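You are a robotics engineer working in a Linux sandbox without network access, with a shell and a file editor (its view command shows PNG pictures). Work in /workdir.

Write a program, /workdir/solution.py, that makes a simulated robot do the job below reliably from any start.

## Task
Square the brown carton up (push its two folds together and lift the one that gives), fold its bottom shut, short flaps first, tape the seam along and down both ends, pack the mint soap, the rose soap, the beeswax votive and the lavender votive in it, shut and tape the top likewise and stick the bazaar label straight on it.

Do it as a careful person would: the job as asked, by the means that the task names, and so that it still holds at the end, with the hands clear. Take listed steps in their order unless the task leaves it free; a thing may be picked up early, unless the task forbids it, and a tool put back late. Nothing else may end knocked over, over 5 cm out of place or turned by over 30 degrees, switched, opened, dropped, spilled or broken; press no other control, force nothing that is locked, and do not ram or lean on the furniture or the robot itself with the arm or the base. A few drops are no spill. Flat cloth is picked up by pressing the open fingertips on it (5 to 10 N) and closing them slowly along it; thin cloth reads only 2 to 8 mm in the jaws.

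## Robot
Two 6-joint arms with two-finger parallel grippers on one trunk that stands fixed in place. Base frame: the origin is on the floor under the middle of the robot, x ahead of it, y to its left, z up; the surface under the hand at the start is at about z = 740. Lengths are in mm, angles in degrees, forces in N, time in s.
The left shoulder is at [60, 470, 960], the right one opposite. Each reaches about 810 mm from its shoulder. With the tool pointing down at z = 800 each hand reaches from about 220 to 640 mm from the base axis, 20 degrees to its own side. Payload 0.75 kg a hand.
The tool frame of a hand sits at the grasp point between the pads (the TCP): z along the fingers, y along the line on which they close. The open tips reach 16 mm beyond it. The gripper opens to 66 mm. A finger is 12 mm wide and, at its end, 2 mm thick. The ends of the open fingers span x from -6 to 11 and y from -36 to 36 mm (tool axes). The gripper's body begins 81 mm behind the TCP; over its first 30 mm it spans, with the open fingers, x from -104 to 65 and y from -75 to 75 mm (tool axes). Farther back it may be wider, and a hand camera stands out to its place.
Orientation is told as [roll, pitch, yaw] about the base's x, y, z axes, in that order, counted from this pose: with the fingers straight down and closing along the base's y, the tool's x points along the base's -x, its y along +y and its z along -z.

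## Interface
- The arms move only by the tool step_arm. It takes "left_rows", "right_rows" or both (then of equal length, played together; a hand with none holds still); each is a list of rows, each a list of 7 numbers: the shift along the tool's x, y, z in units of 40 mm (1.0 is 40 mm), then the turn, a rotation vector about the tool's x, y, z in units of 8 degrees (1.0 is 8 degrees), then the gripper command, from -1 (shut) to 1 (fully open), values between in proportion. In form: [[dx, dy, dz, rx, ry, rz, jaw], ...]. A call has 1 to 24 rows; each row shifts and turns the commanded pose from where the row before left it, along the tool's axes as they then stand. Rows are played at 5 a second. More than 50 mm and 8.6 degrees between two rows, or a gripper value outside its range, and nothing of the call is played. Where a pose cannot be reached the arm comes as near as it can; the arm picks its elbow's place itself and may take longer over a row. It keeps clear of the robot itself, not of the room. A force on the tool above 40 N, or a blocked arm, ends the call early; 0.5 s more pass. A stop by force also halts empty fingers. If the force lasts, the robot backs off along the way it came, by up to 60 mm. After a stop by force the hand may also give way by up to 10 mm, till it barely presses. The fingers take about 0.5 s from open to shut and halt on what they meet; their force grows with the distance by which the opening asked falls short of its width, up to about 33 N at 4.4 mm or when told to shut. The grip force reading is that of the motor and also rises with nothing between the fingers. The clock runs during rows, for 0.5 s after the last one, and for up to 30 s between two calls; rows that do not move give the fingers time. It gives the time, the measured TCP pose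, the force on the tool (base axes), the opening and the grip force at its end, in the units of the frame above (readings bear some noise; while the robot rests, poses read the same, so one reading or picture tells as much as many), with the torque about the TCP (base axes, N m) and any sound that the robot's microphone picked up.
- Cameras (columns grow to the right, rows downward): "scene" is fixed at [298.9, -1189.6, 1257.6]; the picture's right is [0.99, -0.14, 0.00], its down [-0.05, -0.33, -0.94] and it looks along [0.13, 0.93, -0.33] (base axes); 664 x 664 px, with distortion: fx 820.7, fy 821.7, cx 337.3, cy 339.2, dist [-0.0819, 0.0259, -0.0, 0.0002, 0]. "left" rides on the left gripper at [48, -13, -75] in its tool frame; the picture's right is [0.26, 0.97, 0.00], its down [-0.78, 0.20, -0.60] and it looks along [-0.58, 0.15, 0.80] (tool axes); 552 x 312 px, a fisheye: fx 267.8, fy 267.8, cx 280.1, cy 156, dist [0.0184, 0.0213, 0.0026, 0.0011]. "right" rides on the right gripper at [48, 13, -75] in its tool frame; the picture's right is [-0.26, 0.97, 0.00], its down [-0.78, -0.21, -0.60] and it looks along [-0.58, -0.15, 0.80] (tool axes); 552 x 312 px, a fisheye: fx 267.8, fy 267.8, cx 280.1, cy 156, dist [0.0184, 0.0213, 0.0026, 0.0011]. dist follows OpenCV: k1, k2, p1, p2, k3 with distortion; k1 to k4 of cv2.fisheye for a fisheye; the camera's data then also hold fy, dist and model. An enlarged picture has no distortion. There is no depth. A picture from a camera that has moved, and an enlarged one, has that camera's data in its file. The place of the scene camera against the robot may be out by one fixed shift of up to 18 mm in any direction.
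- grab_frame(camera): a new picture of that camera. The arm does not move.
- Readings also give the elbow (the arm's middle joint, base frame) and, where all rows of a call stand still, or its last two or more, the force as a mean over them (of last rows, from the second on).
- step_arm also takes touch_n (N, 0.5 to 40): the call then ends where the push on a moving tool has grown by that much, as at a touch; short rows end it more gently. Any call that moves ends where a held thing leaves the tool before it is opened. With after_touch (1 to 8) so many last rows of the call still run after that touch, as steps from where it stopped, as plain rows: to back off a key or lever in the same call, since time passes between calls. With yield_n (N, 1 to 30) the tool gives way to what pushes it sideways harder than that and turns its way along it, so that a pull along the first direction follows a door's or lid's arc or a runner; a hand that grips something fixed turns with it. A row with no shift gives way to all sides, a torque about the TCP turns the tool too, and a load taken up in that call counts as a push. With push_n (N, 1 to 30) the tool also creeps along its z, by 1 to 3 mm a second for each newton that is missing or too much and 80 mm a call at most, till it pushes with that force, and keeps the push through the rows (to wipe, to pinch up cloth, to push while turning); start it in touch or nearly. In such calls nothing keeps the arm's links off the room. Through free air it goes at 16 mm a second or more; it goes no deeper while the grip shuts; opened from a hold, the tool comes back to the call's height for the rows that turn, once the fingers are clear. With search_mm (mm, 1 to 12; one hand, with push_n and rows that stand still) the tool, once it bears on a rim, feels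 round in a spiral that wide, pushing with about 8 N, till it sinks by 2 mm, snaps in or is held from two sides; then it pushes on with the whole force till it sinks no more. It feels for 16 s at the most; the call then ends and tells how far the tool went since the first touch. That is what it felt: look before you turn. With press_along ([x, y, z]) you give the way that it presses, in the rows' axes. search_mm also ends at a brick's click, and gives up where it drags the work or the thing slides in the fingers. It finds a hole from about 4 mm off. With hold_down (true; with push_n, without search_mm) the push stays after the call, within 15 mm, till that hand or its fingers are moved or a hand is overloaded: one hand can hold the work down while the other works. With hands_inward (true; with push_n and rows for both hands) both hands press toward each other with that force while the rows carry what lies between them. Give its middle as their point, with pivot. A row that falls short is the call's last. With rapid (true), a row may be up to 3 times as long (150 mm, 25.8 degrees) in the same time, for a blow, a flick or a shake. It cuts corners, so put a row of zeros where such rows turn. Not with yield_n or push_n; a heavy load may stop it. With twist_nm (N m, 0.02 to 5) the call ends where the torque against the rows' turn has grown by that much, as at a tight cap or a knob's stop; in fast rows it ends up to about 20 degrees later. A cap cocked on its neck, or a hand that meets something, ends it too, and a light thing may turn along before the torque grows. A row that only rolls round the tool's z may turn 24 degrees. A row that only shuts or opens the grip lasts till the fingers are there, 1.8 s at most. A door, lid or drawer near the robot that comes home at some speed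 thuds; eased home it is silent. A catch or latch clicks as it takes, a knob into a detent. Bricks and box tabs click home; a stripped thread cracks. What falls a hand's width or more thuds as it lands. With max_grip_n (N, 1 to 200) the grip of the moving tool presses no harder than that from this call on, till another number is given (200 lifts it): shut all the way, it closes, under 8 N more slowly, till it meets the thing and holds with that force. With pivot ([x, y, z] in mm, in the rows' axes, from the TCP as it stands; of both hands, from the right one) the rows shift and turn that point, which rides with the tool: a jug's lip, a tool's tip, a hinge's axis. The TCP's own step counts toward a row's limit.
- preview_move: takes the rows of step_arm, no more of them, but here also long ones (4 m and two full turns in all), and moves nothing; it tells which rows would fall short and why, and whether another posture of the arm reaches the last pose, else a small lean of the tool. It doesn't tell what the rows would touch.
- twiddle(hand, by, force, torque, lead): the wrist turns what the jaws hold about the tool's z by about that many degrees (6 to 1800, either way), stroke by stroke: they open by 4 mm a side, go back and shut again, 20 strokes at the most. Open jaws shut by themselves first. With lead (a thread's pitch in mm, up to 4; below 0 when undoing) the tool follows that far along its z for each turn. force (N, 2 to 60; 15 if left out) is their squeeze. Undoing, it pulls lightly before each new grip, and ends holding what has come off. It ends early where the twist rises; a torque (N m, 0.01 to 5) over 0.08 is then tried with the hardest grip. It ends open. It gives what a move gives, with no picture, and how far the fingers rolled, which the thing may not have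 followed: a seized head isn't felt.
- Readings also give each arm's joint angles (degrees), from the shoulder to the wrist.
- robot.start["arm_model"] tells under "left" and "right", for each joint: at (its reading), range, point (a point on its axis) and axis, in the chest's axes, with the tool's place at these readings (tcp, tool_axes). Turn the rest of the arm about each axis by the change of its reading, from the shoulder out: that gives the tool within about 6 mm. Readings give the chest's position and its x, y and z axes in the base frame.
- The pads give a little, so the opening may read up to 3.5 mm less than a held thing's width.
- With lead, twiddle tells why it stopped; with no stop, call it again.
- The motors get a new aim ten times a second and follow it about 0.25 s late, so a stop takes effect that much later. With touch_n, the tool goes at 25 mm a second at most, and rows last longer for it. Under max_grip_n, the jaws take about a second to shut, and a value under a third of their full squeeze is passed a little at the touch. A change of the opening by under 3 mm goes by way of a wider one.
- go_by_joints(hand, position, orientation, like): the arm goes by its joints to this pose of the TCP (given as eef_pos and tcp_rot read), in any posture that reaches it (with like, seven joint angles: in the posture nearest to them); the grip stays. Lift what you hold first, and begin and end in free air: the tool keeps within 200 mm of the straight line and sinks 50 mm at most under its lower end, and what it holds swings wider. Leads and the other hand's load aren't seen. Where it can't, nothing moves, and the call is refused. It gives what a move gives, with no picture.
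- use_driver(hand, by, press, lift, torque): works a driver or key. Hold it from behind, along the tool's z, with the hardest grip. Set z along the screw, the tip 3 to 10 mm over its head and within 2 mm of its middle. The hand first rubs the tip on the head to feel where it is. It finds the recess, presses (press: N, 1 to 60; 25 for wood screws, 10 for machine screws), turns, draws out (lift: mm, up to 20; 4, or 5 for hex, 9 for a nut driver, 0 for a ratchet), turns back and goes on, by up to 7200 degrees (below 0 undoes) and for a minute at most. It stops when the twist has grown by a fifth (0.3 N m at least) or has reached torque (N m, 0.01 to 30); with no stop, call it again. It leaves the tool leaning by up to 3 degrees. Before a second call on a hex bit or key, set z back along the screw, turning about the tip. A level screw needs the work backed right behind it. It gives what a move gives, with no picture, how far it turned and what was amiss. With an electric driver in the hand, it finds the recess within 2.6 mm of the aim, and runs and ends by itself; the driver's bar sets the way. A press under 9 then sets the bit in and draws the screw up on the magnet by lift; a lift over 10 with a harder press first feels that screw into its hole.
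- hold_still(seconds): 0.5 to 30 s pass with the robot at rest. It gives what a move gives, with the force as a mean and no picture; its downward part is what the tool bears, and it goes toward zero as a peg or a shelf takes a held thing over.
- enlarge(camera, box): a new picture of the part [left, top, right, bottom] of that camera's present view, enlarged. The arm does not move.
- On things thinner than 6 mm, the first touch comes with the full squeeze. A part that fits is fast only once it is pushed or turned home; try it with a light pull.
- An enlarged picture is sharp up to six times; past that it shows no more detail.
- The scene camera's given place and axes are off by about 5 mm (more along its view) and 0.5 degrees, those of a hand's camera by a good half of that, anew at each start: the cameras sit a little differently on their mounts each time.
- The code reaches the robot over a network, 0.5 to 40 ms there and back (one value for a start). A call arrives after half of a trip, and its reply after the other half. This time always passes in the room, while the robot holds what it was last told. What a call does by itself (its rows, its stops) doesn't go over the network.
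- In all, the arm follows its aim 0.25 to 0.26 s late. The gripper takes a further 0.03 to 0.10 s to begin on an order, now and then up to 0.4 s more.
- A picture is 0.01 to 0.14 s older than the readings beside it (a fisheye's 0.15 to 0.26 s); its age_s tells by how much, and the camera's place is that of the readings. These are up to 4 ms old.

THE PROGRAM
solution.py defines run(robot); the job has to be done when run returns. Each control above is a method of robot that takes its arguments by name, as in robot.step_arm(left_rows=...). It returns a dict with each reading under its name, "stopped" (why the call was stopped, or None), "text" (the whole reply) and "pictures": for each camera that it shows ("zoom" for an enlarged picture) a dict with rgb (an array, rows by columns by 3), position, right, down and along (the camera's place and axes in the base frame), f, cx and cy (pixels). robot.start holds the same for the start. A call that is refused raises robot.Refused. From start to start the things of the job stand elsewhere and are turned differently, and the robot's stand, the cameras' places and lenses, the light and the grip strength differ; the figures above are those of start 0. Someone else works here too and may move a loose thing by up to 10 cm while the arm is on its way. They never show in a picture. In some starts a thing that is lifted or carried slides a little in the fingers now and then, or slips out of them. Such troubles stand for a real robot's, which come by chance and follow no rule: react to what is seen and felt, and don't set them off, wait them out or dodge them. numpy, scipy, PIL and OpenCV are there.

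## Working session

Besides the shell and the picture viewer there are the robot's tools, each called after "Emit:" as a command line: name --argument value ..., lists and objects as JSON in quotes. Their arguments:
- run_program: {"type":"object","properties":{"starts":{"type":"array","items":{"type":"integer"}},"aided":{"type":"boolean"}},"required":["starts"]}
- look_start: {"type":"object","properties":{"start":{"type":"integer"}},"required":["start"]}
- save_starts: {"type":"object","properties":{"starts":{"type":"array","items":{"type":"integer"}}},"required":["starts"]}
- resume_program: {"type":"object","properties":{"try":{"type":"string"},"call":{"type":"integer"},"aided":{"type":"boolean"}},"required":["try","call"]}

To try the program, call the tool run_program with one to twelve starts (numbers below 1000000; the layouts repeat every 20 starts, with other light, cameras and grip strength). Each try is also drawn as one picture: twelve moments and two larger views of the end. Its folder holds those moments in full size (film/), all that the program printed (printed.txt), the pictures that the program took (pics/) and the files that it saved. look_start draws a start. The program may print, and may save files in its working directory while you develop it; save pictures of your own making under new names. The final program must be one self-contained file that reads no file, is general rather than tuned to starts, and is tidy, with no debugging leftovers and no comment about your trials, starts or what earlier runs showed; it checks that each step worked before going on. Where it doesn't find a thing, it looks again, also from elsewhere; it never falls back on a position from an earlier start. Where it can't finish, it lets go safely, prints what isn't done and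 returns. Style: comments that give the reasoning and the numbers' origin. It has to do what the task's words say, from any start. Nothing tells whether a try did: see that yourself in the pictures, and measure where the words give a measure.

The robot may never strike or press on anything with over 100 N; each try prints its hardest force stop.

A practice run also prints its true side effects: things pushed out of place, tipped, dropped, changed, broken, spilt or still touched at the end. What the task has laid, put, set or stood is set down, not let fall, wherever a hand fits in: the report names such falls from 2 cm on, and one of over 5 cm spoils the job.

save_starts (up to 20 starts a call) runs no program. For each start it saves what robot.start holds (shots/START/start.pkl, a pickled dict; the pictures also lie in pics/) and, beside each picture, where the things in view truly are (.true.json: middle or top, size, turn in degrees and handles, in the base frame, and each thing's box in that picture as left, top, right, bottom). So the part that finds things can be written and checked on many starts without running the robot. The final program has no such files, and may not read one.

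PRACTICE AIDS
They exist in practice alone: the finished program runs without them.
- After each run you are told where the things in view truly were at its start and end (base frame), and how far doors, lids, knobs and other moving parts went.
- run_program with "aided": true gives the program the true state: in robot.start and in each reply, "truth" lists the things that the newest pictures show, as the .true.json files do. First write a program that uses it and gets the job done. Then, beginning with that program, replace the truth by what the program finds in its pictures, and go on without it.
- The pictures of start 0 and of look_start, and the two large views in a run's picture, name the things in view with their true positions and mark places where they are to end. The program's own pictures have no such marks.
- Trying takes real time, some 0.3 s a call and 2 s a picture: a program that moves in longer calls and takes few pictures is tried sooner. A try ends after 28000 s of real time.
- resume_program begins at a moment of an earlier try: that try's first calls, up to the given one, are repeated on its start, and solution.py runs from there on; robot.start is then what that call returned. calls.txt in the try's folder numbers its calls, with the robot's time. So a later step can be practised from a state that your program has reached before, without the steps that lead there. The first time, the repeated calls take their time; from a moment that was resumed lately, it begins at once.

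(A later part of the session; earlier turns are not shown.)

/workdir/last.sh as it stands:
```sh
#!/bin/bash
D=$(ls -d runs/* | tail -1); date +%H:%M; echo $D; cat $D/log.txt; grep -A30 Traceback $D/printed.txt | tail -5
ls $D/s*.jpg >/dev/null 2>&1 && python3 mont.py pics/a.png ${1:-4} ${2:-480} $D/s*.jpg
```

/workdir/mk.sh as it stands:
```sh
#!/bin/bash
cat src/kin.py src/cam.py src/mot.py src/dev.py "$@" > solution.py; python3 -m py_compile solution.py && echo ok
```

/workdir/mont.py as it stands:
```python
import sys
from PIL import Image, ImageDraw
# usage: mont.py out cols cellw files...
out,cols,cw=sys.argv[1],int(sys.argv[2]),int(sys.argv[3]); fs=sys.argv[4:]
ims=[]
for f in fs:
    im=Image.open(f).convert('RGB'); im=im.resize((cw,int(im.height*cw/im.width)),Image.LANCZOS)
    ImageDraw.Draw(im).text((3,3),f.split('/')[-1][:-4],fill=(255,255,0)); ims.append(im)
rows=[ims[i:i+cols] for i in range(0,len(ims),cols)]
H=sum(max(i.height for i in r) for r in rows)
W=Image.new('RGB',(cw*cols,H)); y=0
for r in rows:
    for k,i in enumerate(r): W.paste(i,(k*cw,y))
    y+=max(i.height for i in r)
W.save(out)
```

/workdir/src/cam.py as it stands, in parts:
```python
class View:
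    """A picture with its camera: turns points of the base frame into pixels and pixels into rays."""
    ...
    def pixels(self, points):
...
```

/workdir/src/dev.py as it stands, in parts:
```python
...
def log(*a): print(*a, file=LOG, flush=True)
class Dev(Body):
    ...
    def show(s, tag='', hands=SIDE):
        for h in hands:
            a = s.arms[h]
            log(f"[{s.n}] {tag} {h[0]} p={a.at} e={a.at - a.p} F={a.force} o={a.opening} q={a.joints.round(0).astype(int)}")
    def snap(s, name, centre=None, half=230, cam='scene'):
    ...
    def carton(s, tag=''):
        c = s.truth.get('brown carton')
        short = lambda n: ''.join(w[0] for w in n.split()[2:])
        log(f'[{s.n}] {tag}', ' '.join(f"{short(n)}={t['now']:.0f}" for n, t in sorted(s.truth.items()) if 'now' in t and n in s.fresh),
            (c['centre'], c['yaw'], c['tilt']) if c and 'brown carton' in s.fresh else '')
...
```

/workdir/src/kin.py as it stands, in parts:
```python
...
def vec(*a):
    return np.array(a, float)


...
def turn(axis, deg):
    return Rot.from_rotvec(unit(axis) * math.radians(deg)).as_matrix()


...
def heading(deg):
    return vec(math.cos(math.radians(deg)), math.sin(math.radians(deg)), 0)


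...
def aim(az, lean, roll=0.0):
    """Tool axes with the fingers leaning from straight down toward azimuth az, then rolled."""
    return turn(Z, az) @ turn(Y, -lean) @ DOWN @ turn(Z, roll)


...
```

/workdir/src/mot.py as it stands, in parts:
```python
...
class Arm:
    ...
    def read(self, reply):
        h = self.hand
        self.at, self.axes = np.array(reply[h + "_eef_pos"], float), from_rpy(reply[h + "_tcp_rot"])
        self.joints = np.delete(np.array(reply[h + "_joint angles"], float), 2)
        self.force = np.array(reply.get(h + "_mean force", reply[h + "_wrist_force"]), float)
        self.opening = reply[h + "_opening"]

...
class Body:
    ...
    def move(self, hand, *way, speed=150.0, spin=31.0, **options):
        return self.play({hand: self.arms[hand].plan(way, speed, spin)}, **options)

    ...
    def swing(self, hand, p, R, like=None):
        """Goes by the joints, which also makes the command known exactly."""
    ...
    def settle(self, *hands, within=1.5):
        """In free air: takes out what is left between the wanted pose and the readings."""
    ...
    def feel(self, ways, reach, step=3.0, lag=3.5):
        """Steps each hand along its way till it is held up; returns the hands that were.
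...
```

Emit:
run_program --starts '[13]' --aided true

```text
start 13: the program ran to its end; ended at 27 s after 26 calls; force stops 0; side effects: bazaar gun is still touched; picture: runs/018_start13/film.png
truly, at the start (base frame, mm): brown carton middle [460.0, -50.0, 742.0], turned -90.0 degrees; mint soap middle [413.0, 246.0, 753.0], turned -174.0 degrees; brown carton inside top [415.0, -50.0, 818.0], turned -90.0 degrees; rose soap middle [516.0, 263.0, 753.0], turned -86.0 degrees; beeswax votive middle [401.0, 97.0, 758.0], turned 82.0 degrees; lavender votive middle [643.0, 102.0, 758.0], turned 173.0 degrees; bazaar label middle [625.0, 220.0, 815.0], turned -90.0 degrees; brown carton front bottom flap middle [371.0, -50.0, 742.0], turned to 0.0 degrees (shut 90.0, open 0.0); brown carton left bottom flap middle [375.0, -15.0, 748.0], turned to 0.0 degrees (shut 90.0, open 0.0); brown carton back bottom flap middle [371.0, -200.0, 751.0], turned to 0.0 degrees (shut 90.0, open 0.0); brown carton left wall middle [460.0, -15.0, 748.0], turned to 2.0 degrees (shut 90.0, open 0.0); brown carton back wall middle [460.0, -200.0, 751.0], turned to 178.0 degrees (shut 90.0, open 0.0); brown carton right bottom flap middle [375.0, -235.0, 744.0], turned to -0.0 degrees (shut 90.0, open 0.0); label feeder middle [651.0, 220.0, 777.0], turned -90.0 degrees; brown carton right wall middle [460.0, -235.0, 744.0], turned to 2.0 degrees (shut 90.0, open 0.0); brown carton left top flap middle [545.0, -15.0, 748.0], turned to 0.0 degrees (shut 90.0, open 0.0)
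truly, at the end (base frame, mm): brown carton middle [460.0, -50.0, 742.0], turned -90.0 degrees; mint soap middle [413.0, 246.0, 753.0], turned -174.0 degrees; brown carton inside top [415.0, -50.0, 818.0], turned -90.0 degrees; rose soap middle [516.0, 263.0, 753.0], turned -86.0 degrees; beeswax votive middle [401.0, 97.0, 758.0], turned 82.0 degrees; lavender votive middle [643.0, 102.0, 758.0], turned 173.0 degrees; bazaar label middle [625.0, 220.0, 815.0], turned -90.0 degrees; red tape gun middle [361.0, -371.0, 945.0], turned -151.0 degrees; brown carton right bottom flap middle [375.0, -235.0, 744.0], turned to -0.0 degrees (shut 90.0, open 0.0); brown carton right wall middle [460.0, -235.0, 744.0], turned to 2.0 degrees (shut 90.0, open 0.0); brown carton back bottom flap middle [371.0, -200.0, 751.0], turned to 0.0 degrees (shut 90.0, open 0.0); brown carton back wall middle [460.0, -200.0, 751.0], turned to 178.0 degrees (shut 90.0, open 0.0); brown carton right top flap middle [545.0, -235.0, 744.0], turned to -0.0 degrees (shut 90.0, open 0.0); brown carton back top flap middle [549.0, -200.0, 751.0], turned to 0.0 degrees (shut 90.0, open 0.0); label feeder middle [651.0, 220.0, 777.0], turned -90.0 degrees; brown carton front bottom flap middle [371.0, -50.0, 742.0], turned to 0.0 degrees (shut 90.0, open 0.0)
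truly, parts that move: brown carton front bottom flap turns from 90 (shut) to 0 (open) degrees: 0 at the start, 0 to 0 on the way, 0 at the end; brown carton left bottom flap turns from 90 (shut) to 0 (open) degrees: 0 at the start, 0 to 0 on the way, 0 at the end; brown carton back bottom flap turns from 90 (shut) to 0 (open) degrees: 0 at the start, 0 to 0 on the way, 0 at the end; brown carton left wall turns from 90 (shut) to 0 (open) degrees: 2 at the start, 2 to 2 on the way, 2 at the end; brown carton back wall turns from 90 (shut) to 0 (open) degrees: 178 at the start, 178 to 178 on the way, 178 at the end; brown carton right bottom flap turns from 90 (shut) to 0 (open) degrees: -0 at the start, -0 to -0 on the way, -0 at the end; brown carton right wall turns from 90 (shut) to 0 (open) degrees: 2 at the start, 2 to 2 on the way, 2 at the end; brown carton left top flap turns from 90 (shut) to 0 (open) degrees: 0 at the start, 0 to 0 on the way, 0 at the end
```

```bash
cd /workdir && ./last.sh 4 470
```

```text
18:15
runs/018_start13
{'name': 'red tape gun', 'centre': [504.0, -451.0, 769.0], 'size': [307.0, 125.0, 58.0], 'yaw': 10.0, 'tilt': 0, 'foot_top_z': [740.0, 798.0], 'handles': [[415.0, -484.0, 769.0]]}
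[10] grip r p=[ 453.2 -477.6  761.8] e=[ 0.4 -0.3 -1.2] F=[ 1.8 -0.2  4.2] o=21.6 q=[ -1  30 110   0  40 -11]
[11] lift r p=[ 450.  -477.6  817. ] e=[-2.8 -0.3 -6. ] F=[ 2.2 -0.9 -9.7] o=21.8 q=[ -1  22 109   0  49 -11]
{'name': 'red tape gun', 'centre': [503.0, -451.0, 808.0], 'size': [307.0, 125.0, 58.0], 'yaw': 10.0, 'tilt': 16, 'foot_top_z': [738.0, 878.0], 'handles': [[417.0, -484.0, 833.0]]}
[15] up r p=[ 398.5 -300.4  974.5] e=[-1.5 -0.4 -5.5] F=[ 0.9  0.2 -0.3] o=21.7 q=[ -5  21 123  85  92 -51]
{'name': 'red tape gun', 'centre': [458.0, -274.0, 996.0], 'size': [307.0, 125.0, 58.0], 'yaw': 36.0, 'tilt': 91, 'foot_top_z': [931.0, 1061.0], 'handles': [[382.0, -329.0, 980.0]]}
{'name': 'red tape gun', 'centre': [361.0, -371.0, 945.0], 'size': [307.0, 125.0, 58.0], 'yaw': -151.0, 'tilt': 36, 'foot_top_z': [829.0, 1061.0], 'handles': [[419.0, -320.0, 1001.0]]}
```

View /workdir/pics/a.png

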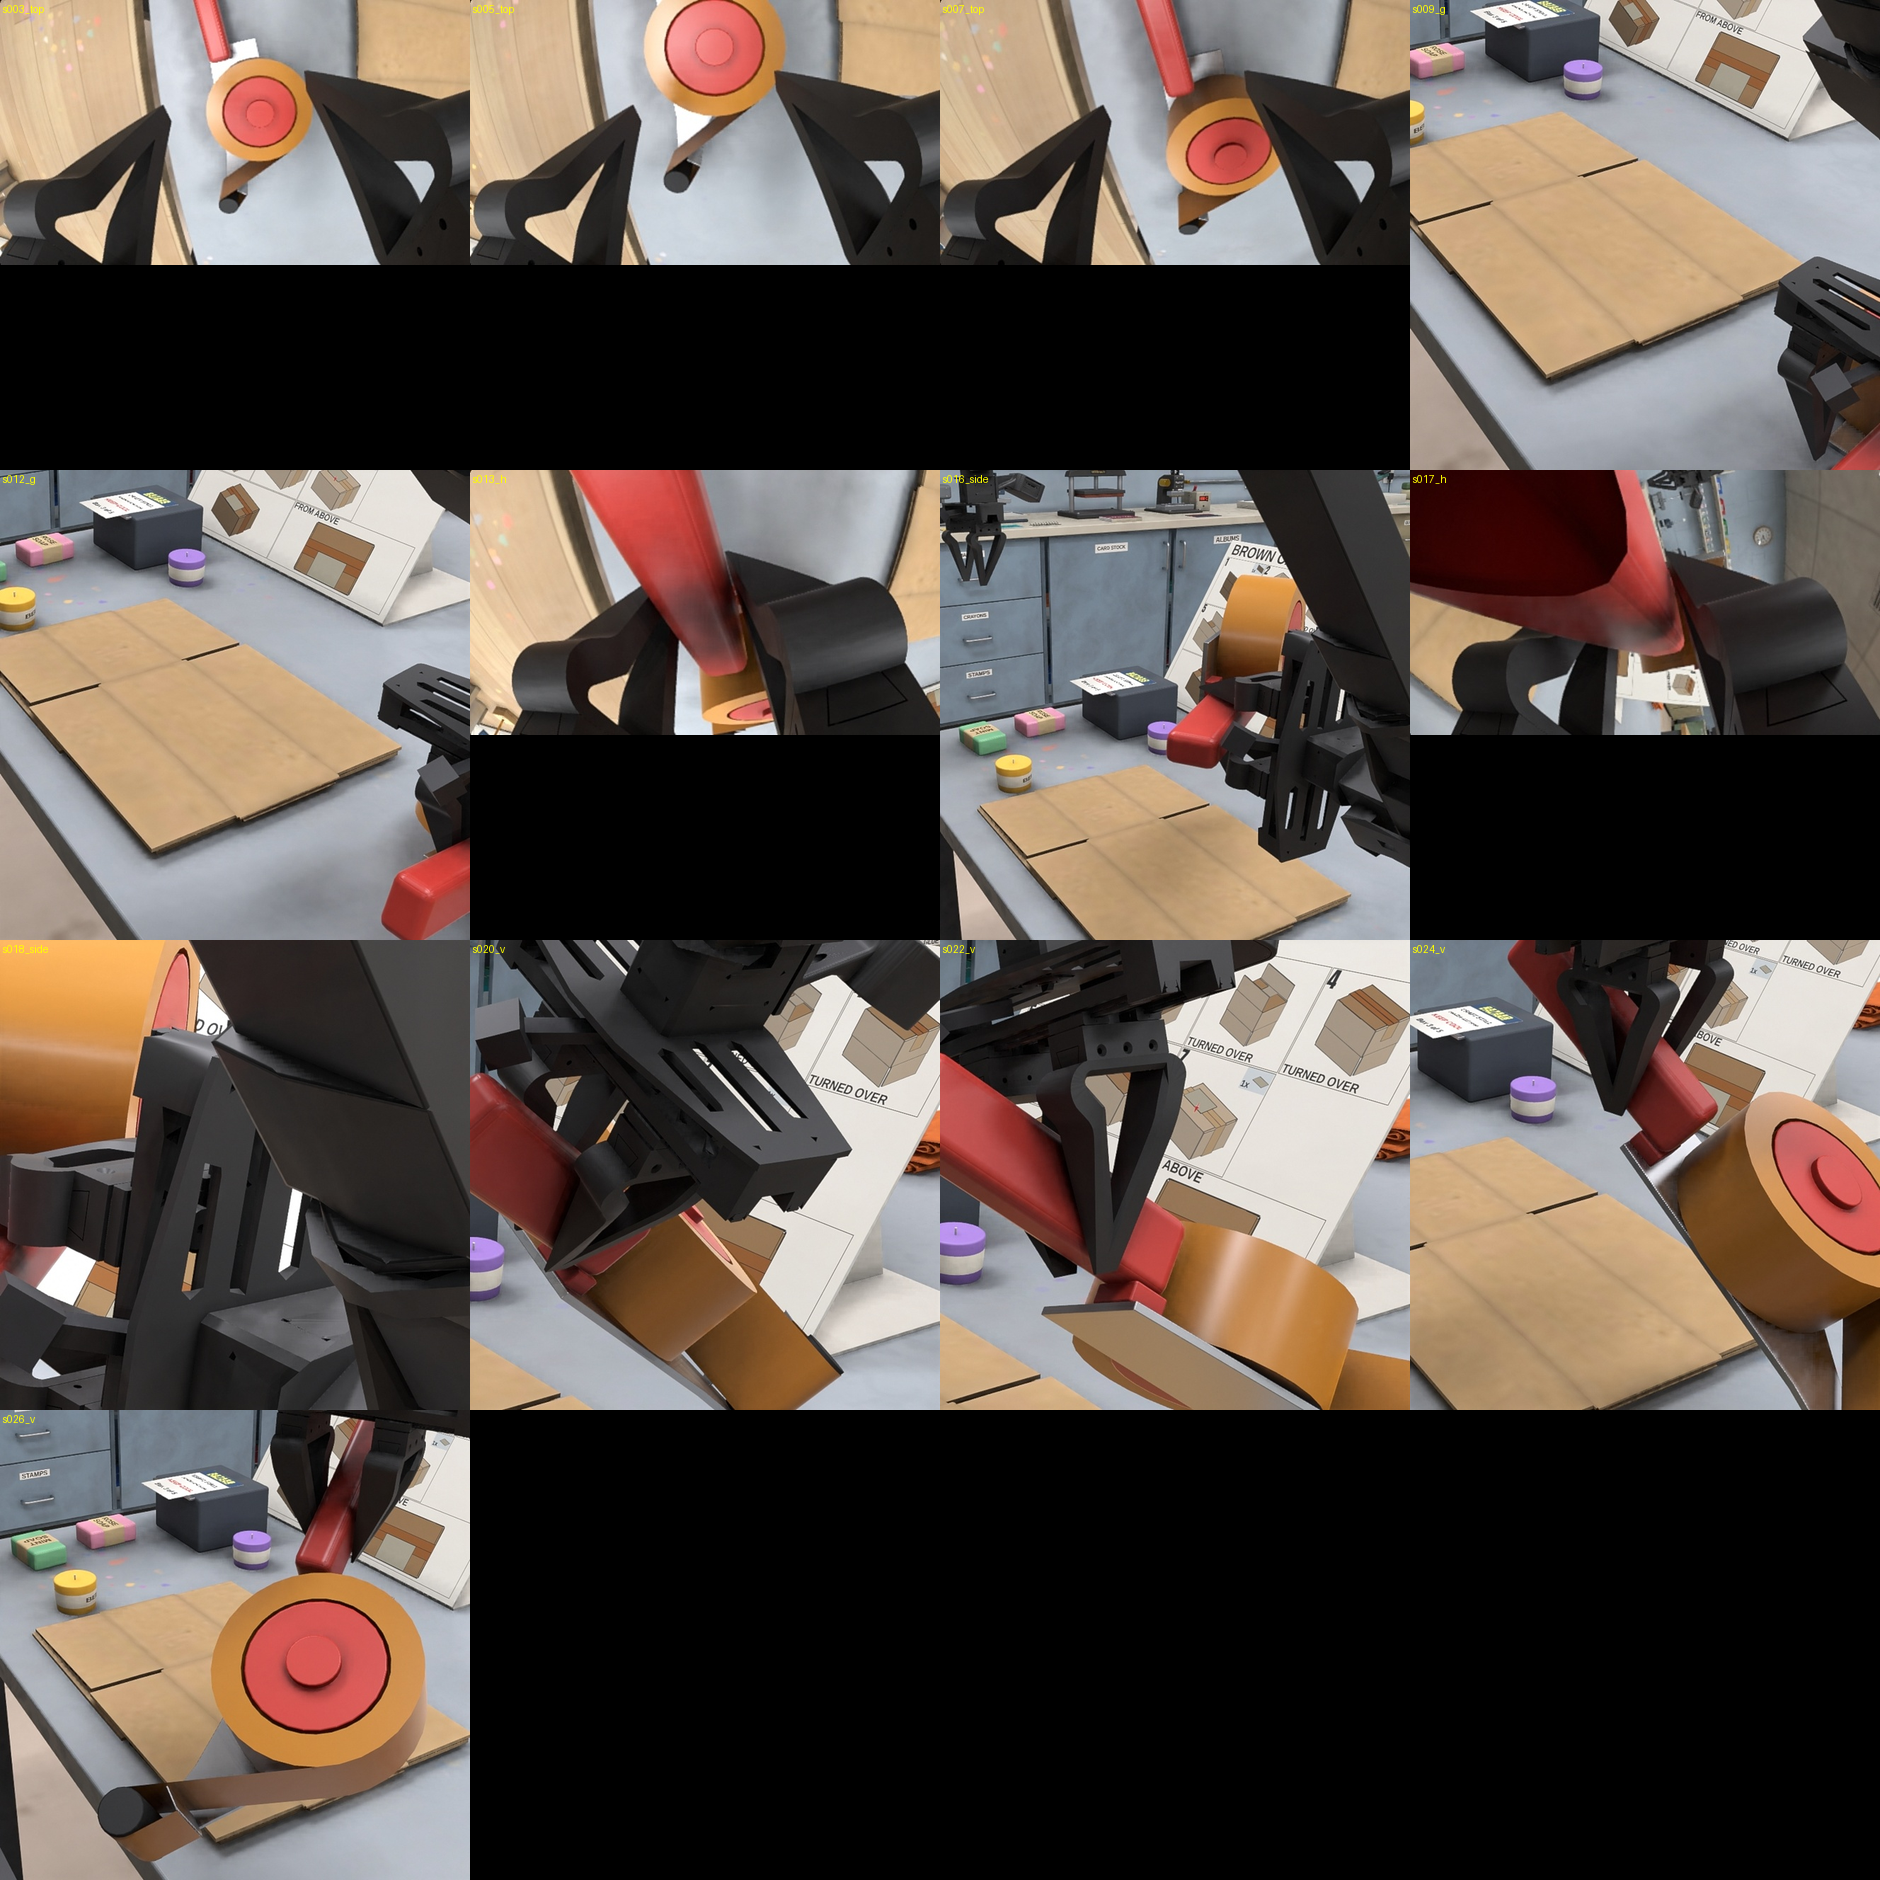

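```bash
cd /workdir && D=runs/018_start13 && python3 - <<'E'
import cv2,numpy as np
D='runs/018_start13/'
a=cv2.imread(D+'s026_v.jpg')[400:664,80:400]; a=cv2.resize(a,None,fx=2.6,fy=2.6,interpolation=cv2.INTER_CUBIC)
b=cv2.imread(D+'s005_top.jpg')[100:250,190:370]; b=cv2.resize(b,(823,a.shape[0]),interpolation=cv2.INTER_CUBIC)
cv2.imwrite('pics/a.png',np.hstack([a,b]))
E
```

```text
(no output)
```

View /workdir/pics/a.png

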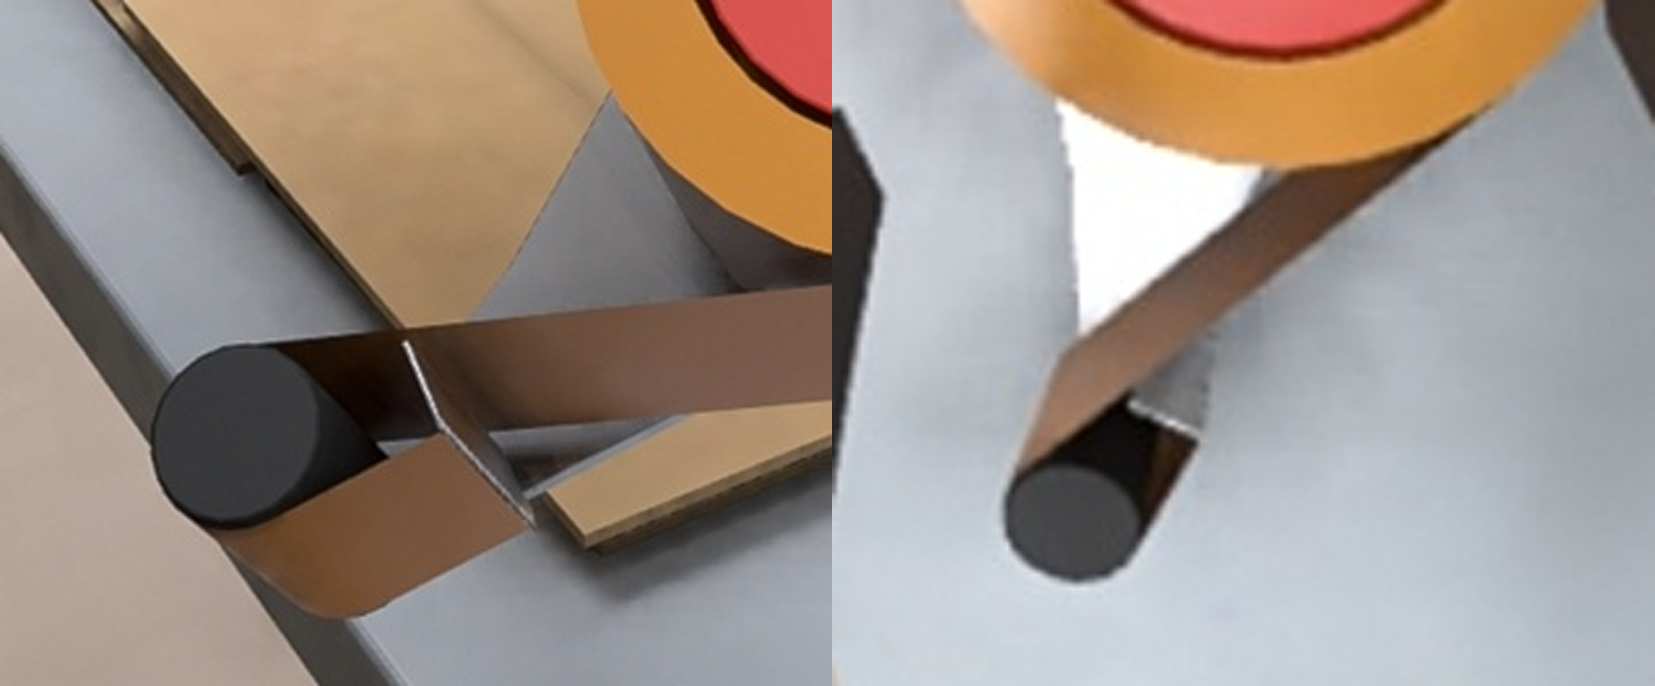

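```bash
cd /workdir && cat > ut.py <<'E'
import json,glob,pickle,sys,numpy as np,cv2
exec(open('/workdir/src/kin.py').read()); exec(open('/workdir/src/cam.py').read())
np.set_printoptions(suppress=True,linewidth=200,precision=1)
def load(stem):
    d=json.load(open(stem+'.json')); d['rgb']=cv2.imread(stem+'.png')[...,::-1]; return View(d)
def truth(s):
    T={}
    for f in glob.glob(f'/workdir/shots/{s}/pics/*.true.json'):
        d=json.load(open(f))
        for t in (d if isinstance(d,list) else d['things']): T[t['name']]=t
    return T
def rectify(v,O,a,b,ra,rb,k):
    jj,ii=np.meshgrid(np.arange(ra[0],ra[1],1/k),np.arange(rb[1],rb[0],-1/k))
    px=v.pixels(O+jj[...,None]*a+ii[...,None]*b).astype(np.float32)
    return cv2.remap(np.ascontiguousarray(v.rgb[...,::-1]),px[...,0],px[...,1],cv2.INTER_CUBIC)
E
ls runs/018_start13/pics | head -12; python3 - <<'E'
from ut import *
ims=[]
for n,z in(('003',794),('005',794),('003',742),('007',786)):
    v=load(f'runs/018_start13/pics/{n}_right')
    im=rectify(v,vec(504,-451,z),heading(10),heading(100),(-170,170),(-80,80),2.6)
    for a in range(-160,161,20):
        for c in range(-80,81,20): cv2.circle(im,(int((a+170)*2.6),int((80-c)*2.6)),3 if a==0 and c==0 else 1,(255,0,0),-1)
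    ims.append(im)
cv2.imwrite('pics/a.png',np.vstack([np.hstack(ims[:2]),np.hstack(ims[2:])]))
E
```

```text
000_left.json
000_left.png
000_right.json
000_right.png
000_scene.json
000_scene.png
003_right.json
003_right.png
005_right.json
005_right.png
008_right.json
008_right.pngTraceback (most recent call last):
  File "<stdin>", line 4, in <module>
  File "/workdir/ut.py", line 5, in load
    d=json.load(open(stem+'.json')); d['rgb']=cv2.imread(stem+'.png')[...,::-1]; return View(d)
                ~~~~^^^^^^^^^^^^^^
FileNotFoundError: [Errno 2] No such file or directory: 'runs/018_start13/pics/007_right.json'
```

View /workdir/pics/a.png

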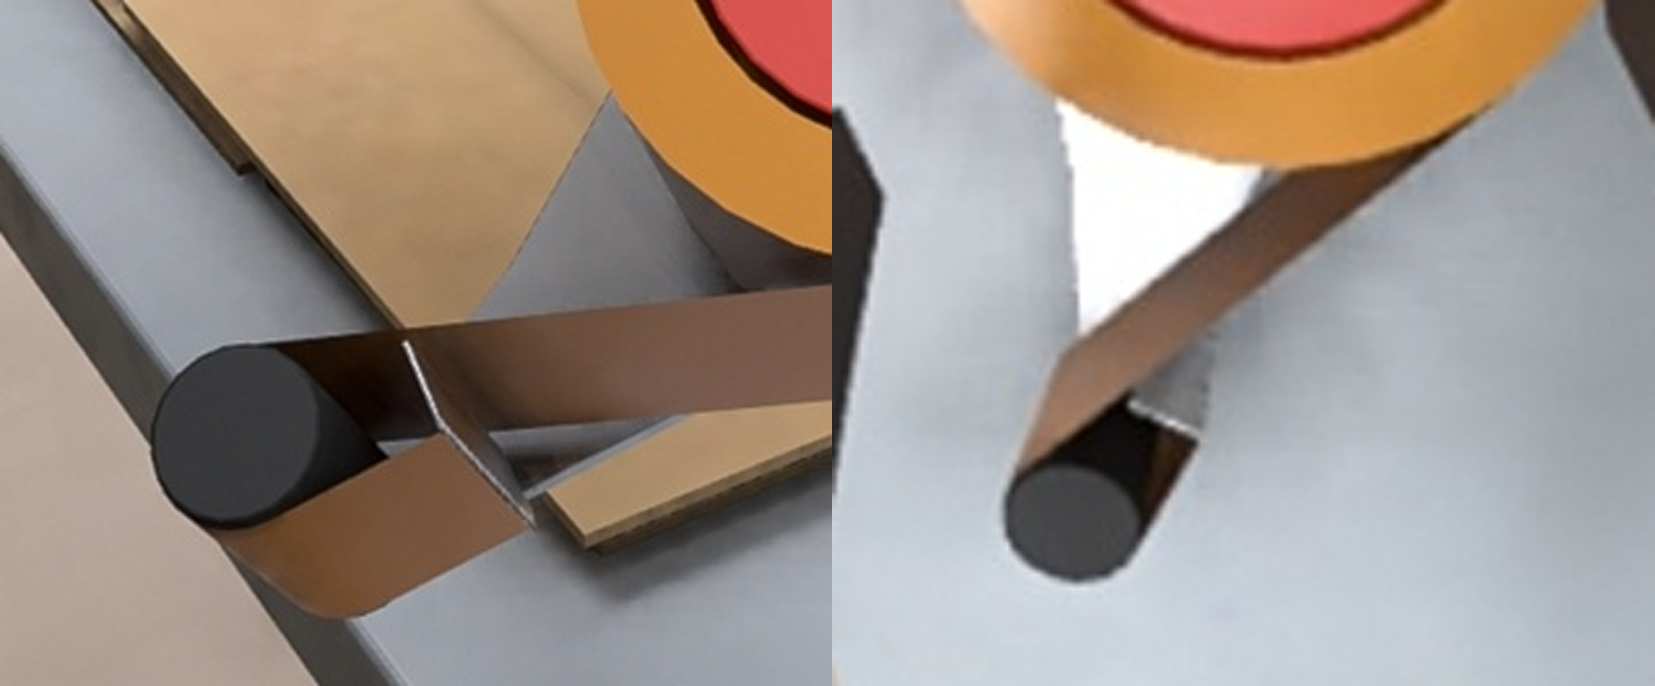

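```bash
cd /workdir && python3 - <<'E'
from ut import *
ims=[]
for n,z in(('003',794),('005',794),('003',742),('008',786)):
    v=load(f'runs/018_start13/pics/{n}_right')
    im=rectify(v,vec(504,-451,z),heading(10),heading(100),(-170,170),(-80,80),2.6)
    for a in range(-160,161,20):
        for c in range(-80,81,20): cv2.circle(im,(int((a+170)*2.6),int((80-c)*2.6)),3 if a==0 and c==0 else 1,(255,0,0),-1)
    ims.append(im)
cv2.imwrite('pics/a.png',np.vstack([np.hstack(ims[:2]),np.hstack(ims[2:])]))
E
```

```text
(no output)
```

View /workdir/pics/a.png

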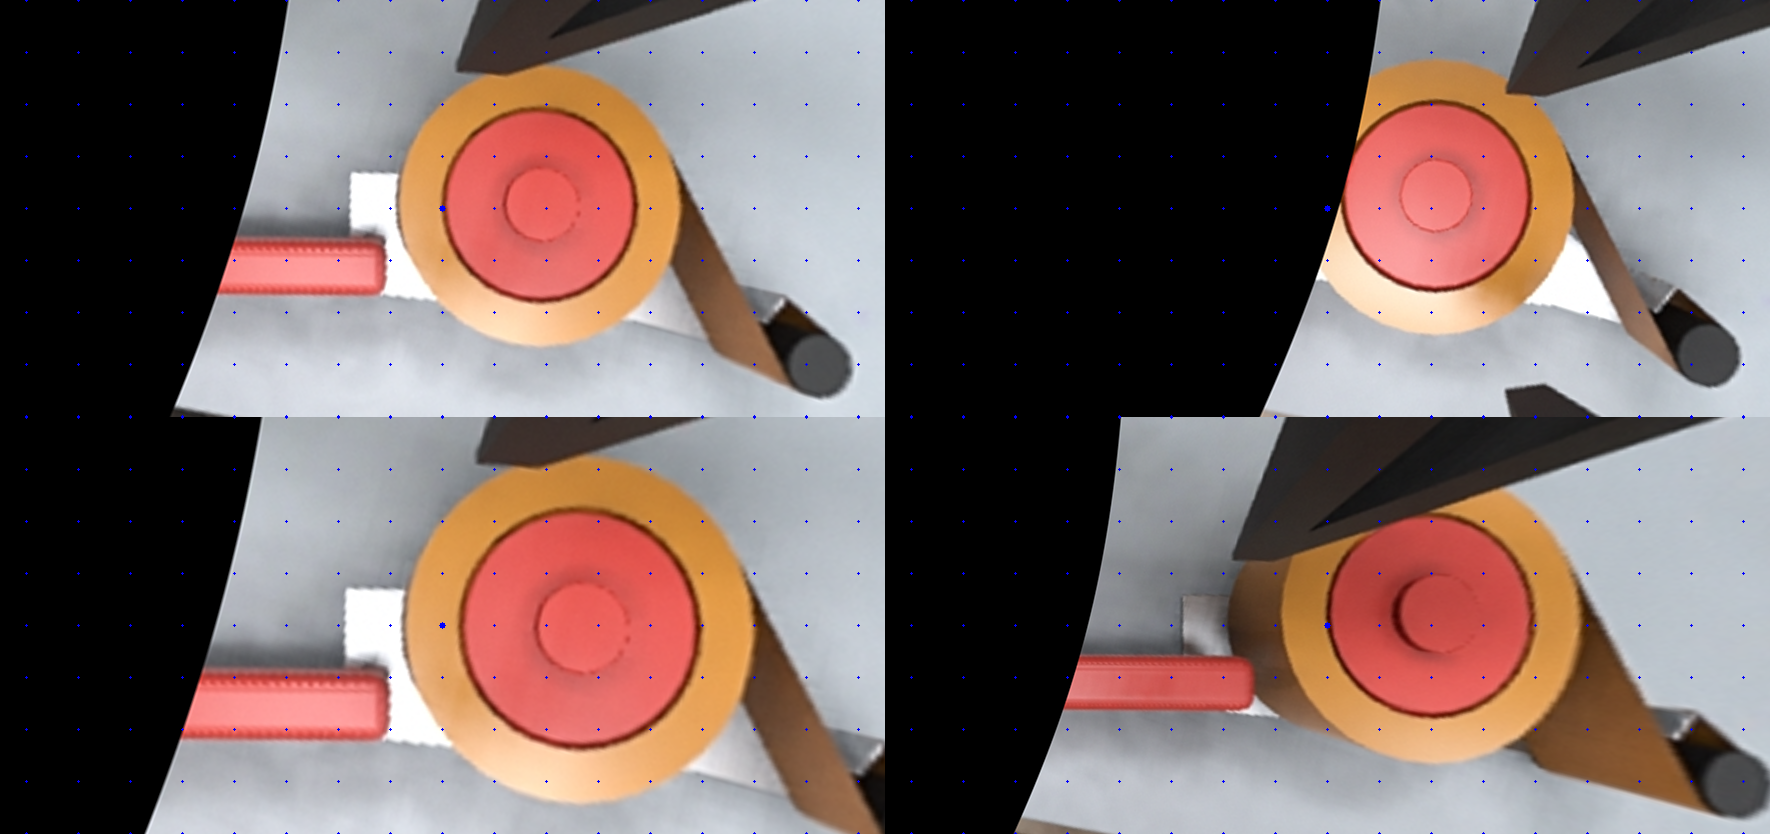

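```bash
cd /workdir
cat > gunx.py <<'E'
BETA=35
def gun_axes(m,phi):
    f=math.radians(phi); a=-Z*math.cos(f)+m*math.sin(f); c=-Z*math.sin(f)-m*math.cos(f)
    return np.column_stack([a,c,np.cross(a,c)])
GRIP=vec(-48,-17.3,-5); ROLLER=vec(141.5,-50.5,0)
def gun_tcp(P,m,phi):
    G=gun_axes(m,phi); return P+G@(GRIP-ROLLER), G@aim(0,BETA)
def take_gun(b,G,yaw):
    Rr=b.right; A=turn(Z,yaw); p=G+A@GRIP; R=aim(yaw,BETA)
    b.swing('right',p-R[:,2]*70+Z*30,R)
    b.move('right',(p-R[:,2]*50,None,50),(p,),speed=80)
    b.move('right',(None,None,0),(None,),(None,),(None,)); b.show('grip',['right'])
    b.move('right',(Rr.p+Z*150,),speed=80)
def guninfo(b,tag=''):
    t=b.truth['red tape gun']; log(f'[{b.n}] gun',tag,t['centre'],t['yaw'],t['tilt'],t['handles'],'red tape gun' in b.fresh,[ (n,x) for n,x in b.truth.items() if 'tape' in n and n!='red tape gun' and n in b.fresh])
E
cat > exp.py <<'E'
def run(robot):
    b=Dev(robot); L,Rr=b.left,b.right
    take_gun(b,vec(504,-451,769),10); b.snap('g',Rr.at,190); guninfo(b)
    m=heading(180); P=vec(540,-170,764)
    b.swing('left',vec(440,20,830),aim(-80,40))
    b.move('right',gun_tcp(P+Z*90,m,0)); b.move('right',gun_tcp(P+Z*25,m,0)); b.settle('right')
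    def see(tag):
        b.show(tag,['right']); b.snap(tag,cam='left'); b.snap(tag,vec(470,-170,800),130); guninfo(b); b.carton()
    see('over')
    b.feel({'right':-Z},45,step=2,lag=1); see('touch')
    z=Rr.p[2]
    b.move('right',(Rr.p+m*50,),speed=40); see('50')
    b.move('right',(Rr.p+m*50,),speed=40); see('100')
    b.move('right',(Rr.p+m*30+Z*30,),speed=40); see('up')
    P=Rr.p-gun_axes(m,0)@(GRIP-ROLLER)
    b.move('right',gun_tcp(P+m*20+Z*20,m,20),speed=40); see('tilt')
    b.move('right',gun_tcp(P+m*40+Z*30,m,60),speed=40); see('tilt')
    b.move('right',gun_tcp(P+m*60+Z*40,m,95),speed=40); see('tilt')
E
./mk.sh gunx.py exp.py
```

```text
ok
```

Emit:
run_program --starts '[13]' --aided true

```text
start 13: the program crashed; ended at 11 s after 6 calls; force stops 0; side effects: bazaar gun is still touched; picture: runs/019_start13/film.png
truly, at the start (base frame, mm): brown carton middle [460.0, -50.0, 742.0], turned -90.0 degrees; mint soap middle [413.0, 246.0, 753.0], turned -174.0 degrees; brown carton inside top [415.0, -50.0, 818.0], turned -90.0 degrees; rose soap middle [516.0, 263.0, 753.0], turned -86.0 degrees; beeswax votive middle [401.0, 97.0, 758.0], turned 82.0 degrees; lavender votive middle [643.0, 102.0, 758.0], turned 173.0 degrees; bazaar label middle [625.0, 220.0, 815.0], turned -90.0 degrees; brown carton front bottom flap middle [371.0, -50.0, 742.0], turned to 0.0 degrees (shut 90.0, open 0.0); brown carton left bottom flap middle [375.0, -15.0, 748.0], turned to 0.0 degrees (shut 90.0, open 0.0); brown carton back bottom flap middle [371.0, -200.0, 751.0], turned to 0.0 degrees (shut 90.0, open 0.0); brown carton left wall middle [460.0, -15.0, 748.0], turned to 2.0 degrees (shut 90.0, open 0.0); brown carton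 back wall middle [460.0, -200.0, 751.0], turned to 178.0 degrees (shut 90.0, open 0.0); brown carton right bottom flap middle [375.0, -235.0, 744.0], turned to -0.0 degrees (shut 90.0, open 0.0); label feeder middle [651.0, 220.0, 777.0], turned -90.0 degrees; brown carton right wall middle [460.0, -235.0, 744.0], turned to 2.0 degrees (shut 90.0, open 0.0); brown carton left top flap middle [545.0, -15.0, 748.0], turned to 0.0 degrees (shut 90.0, open 0.0)
truly, at the end (base frame, mm): brown carton middle [460.0, -50.0, 742.0], turned -90.0 degrees; mint soap middle [413.0, 246.0, 753.0], turned -174.0 degrees; brown carton inside top [415.0, -50.0, 818.0], turned -90.0 degrees; rose soap middle [516.0, 263.0, 753.0], turned -86.0 degrees; beeswax votive middle [401.0, 97.0, 758.0], turned 82.0 degrees; lavender votive middle [643.0, 102.0, 758.0], turned 173.0 degrees; bazaar label middle [625.0, 220.0, 815.0], turned -90.0 degrees; red tape gun middle [506.0, -453.0, 914.0], turned 10.0 degrees; brown carton left wall middle [460.0, -15.0, 748.0], turned to 2.0 degrees (shut 90.0, open 0.0); brown carton left bottom flap middle [375.0, -15.0, 748.0], turned to 0.0 degrees (shut 90.0, open 0.0); brown carton front bottom flap middle [371.0, -50.0, 742.0], turned to 0.0 degrees (shut 90.0, open 0.0); brown carton left top flap middle [545.0, -15.0, 748.0], turned to 0.0 degrees (shut 90.0, open 0.0); brown carton front top flap middle [549.0, -50.0, 742.0], turned to 0.0 degrees (shut 90.0, open 0.0); brown carton back wall middle [460.0, -200.0, 751.0], turned to 178.0 degrees (shut 90.0, open 0.0); brown carton back bottom flap middle [371.0, -200.0, 751.0], turned to 0.0 degrees (shut 90.0, open 0.0); brown carton back top flap middle [549.0, -200.0, 751.0], turned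 to 0.0 degrees (shut 90.0, open 0.0)
truly, parts that move: brown carton front bottom flap turns from 90 (shut) to 0 (open) degrees: 0 at the start, 0 to 0 on the way, 0 at the end; brown carton left bottom flap turns from 90 (shut) to 0 (open) degrees: 0 at the start, 0 to 0 on the way, 0 at the end; brown carton back bottom flap turns from 90 (shut) to 0 (open) degrees: 0 at the start, 0 to 0 on the way, 0 at the end; brown carton left wall turns from 90 (shut) to 0 (open) degrees: 2 at the start, 2 to 2 on the way, 2 at the end; brown carton back wall turns from 90 (shut) to 0 (open) degrees: 178 at the start, 178 to 178 on the way, 178 at the end; brown carton right bottom flap turns from 90 (shut) to 0 (open) degrees: -0 at the start, -0 to -0 on the way, -0 at the end; brown carton right wall turns from 90 (shut) to 0 (open) degrees: 2 at the start, 2 to 2 on the way, 2 at the end; brown carton left top flap turns from 90 (shut) to 0 (open) degrees: 0 at the start, 0 to 0 on the way, 0 at the end
Traceback (most recent call last):
  File "solution.py", line 432, in run
    b.move('right',gun_tcp(P+Z*90,m,0)); b.move('right',gun_tcp(P+Z*25,m,0)); b.settle('right')
    ~~~~~~^^^^^^^^^^^^^^^^^^^^^^^^^^^^^
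  File "solution.py", line 285, in move
    return self.play({hand: self.arms[hand].plan(way, speed, spin)}, **options)
           ~~~~~~~~~^^^^^^^^^^^^^^^^^^^^^^^^^^^^^^^^^^^^^^^^^^^^^^^^^^^^^^^^^^^
  File "solution.py", line 381, in play
    r = super().play(rows, **k)
  File "solution.py", line 273, in play
    steps = {h: self.arms[h].commands(r + r[-1:] * (n - len(r))) for h, r in rows.items()}
                ~~~~~~~~~~~~~~~~~~~~~^^^^^^^^^^^^^^^^^^^^^^^^^^^
  File "solution.py", line 218, in commands
    raise Trouble(f"the {self.hand} arm cannot reach {np.round(p)} that way")
<run_path>.Trouble: the right arm cannot reach [ 476. -432.  932.] that way
```

```bash
cd /workdir && cat > mont.py <<'E'
import sys,cv2,numpy as np,os
out,cols,w=sys.argv[1],int(sys.argv[2]),int(sys.argv[3]); cells=[]
for f in sys.argv[4:]:
    im=cv2.imread(f); im=cv2.resize(im,(w,round(im.shape[0]*w/im.shape[1])),interpolation=cv2.INTER_AREA)
    cv2.putText(im,os.path.basename(f).rsplit('.',1)[0],(2,12),0,.45,(0,255,255),1); cells.append(im)
cells.sort(key=lambda c:-c.shape[0])
rows=[]
for i in range(0,len(cells),cols):
    r=cells[i:i+cols]; h=max(c.shape[0] for c in r); row=np.zeros((h,w*cols,3),np.uint8)
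    for k,c in enumerate(r): row[:c.shape[0],k*w:k*w+w]=c
    rows.append(row)
cv2.imwrite(out,np.vstack(rows))
E
./last.sh 4 440
```

```text
18:18
runs/019_start13
[3] grip r p=[ 461.7 -475.5  764. ] e=[2.  0.9 0. ] F=[-4.8 -0.   5.2] o=22.4 q=[ -5  25 134 -34 -15  20]
[5] gun  [505.0, -453.0, 913.0] 10.0 2 [[416.0, -486.0, 916.0]] True []
    steps = {h: self.arms[h].commands(r + r[-1:] * (n - len(r))) for h, r in rows.items()}
                ~~~~~~~~~~~~~~~~~~~~~^^^^^^^^^^^^^^^^^^^^^^^^^^^
  File "solution.py", line 218, in commands
    raise Trouble(f"the {self.hand} arm cannot reach {np.round(p)} that way")
<run_path>.Trouble: the right arm cannot reach [ 476. -432.  932.] that way
```

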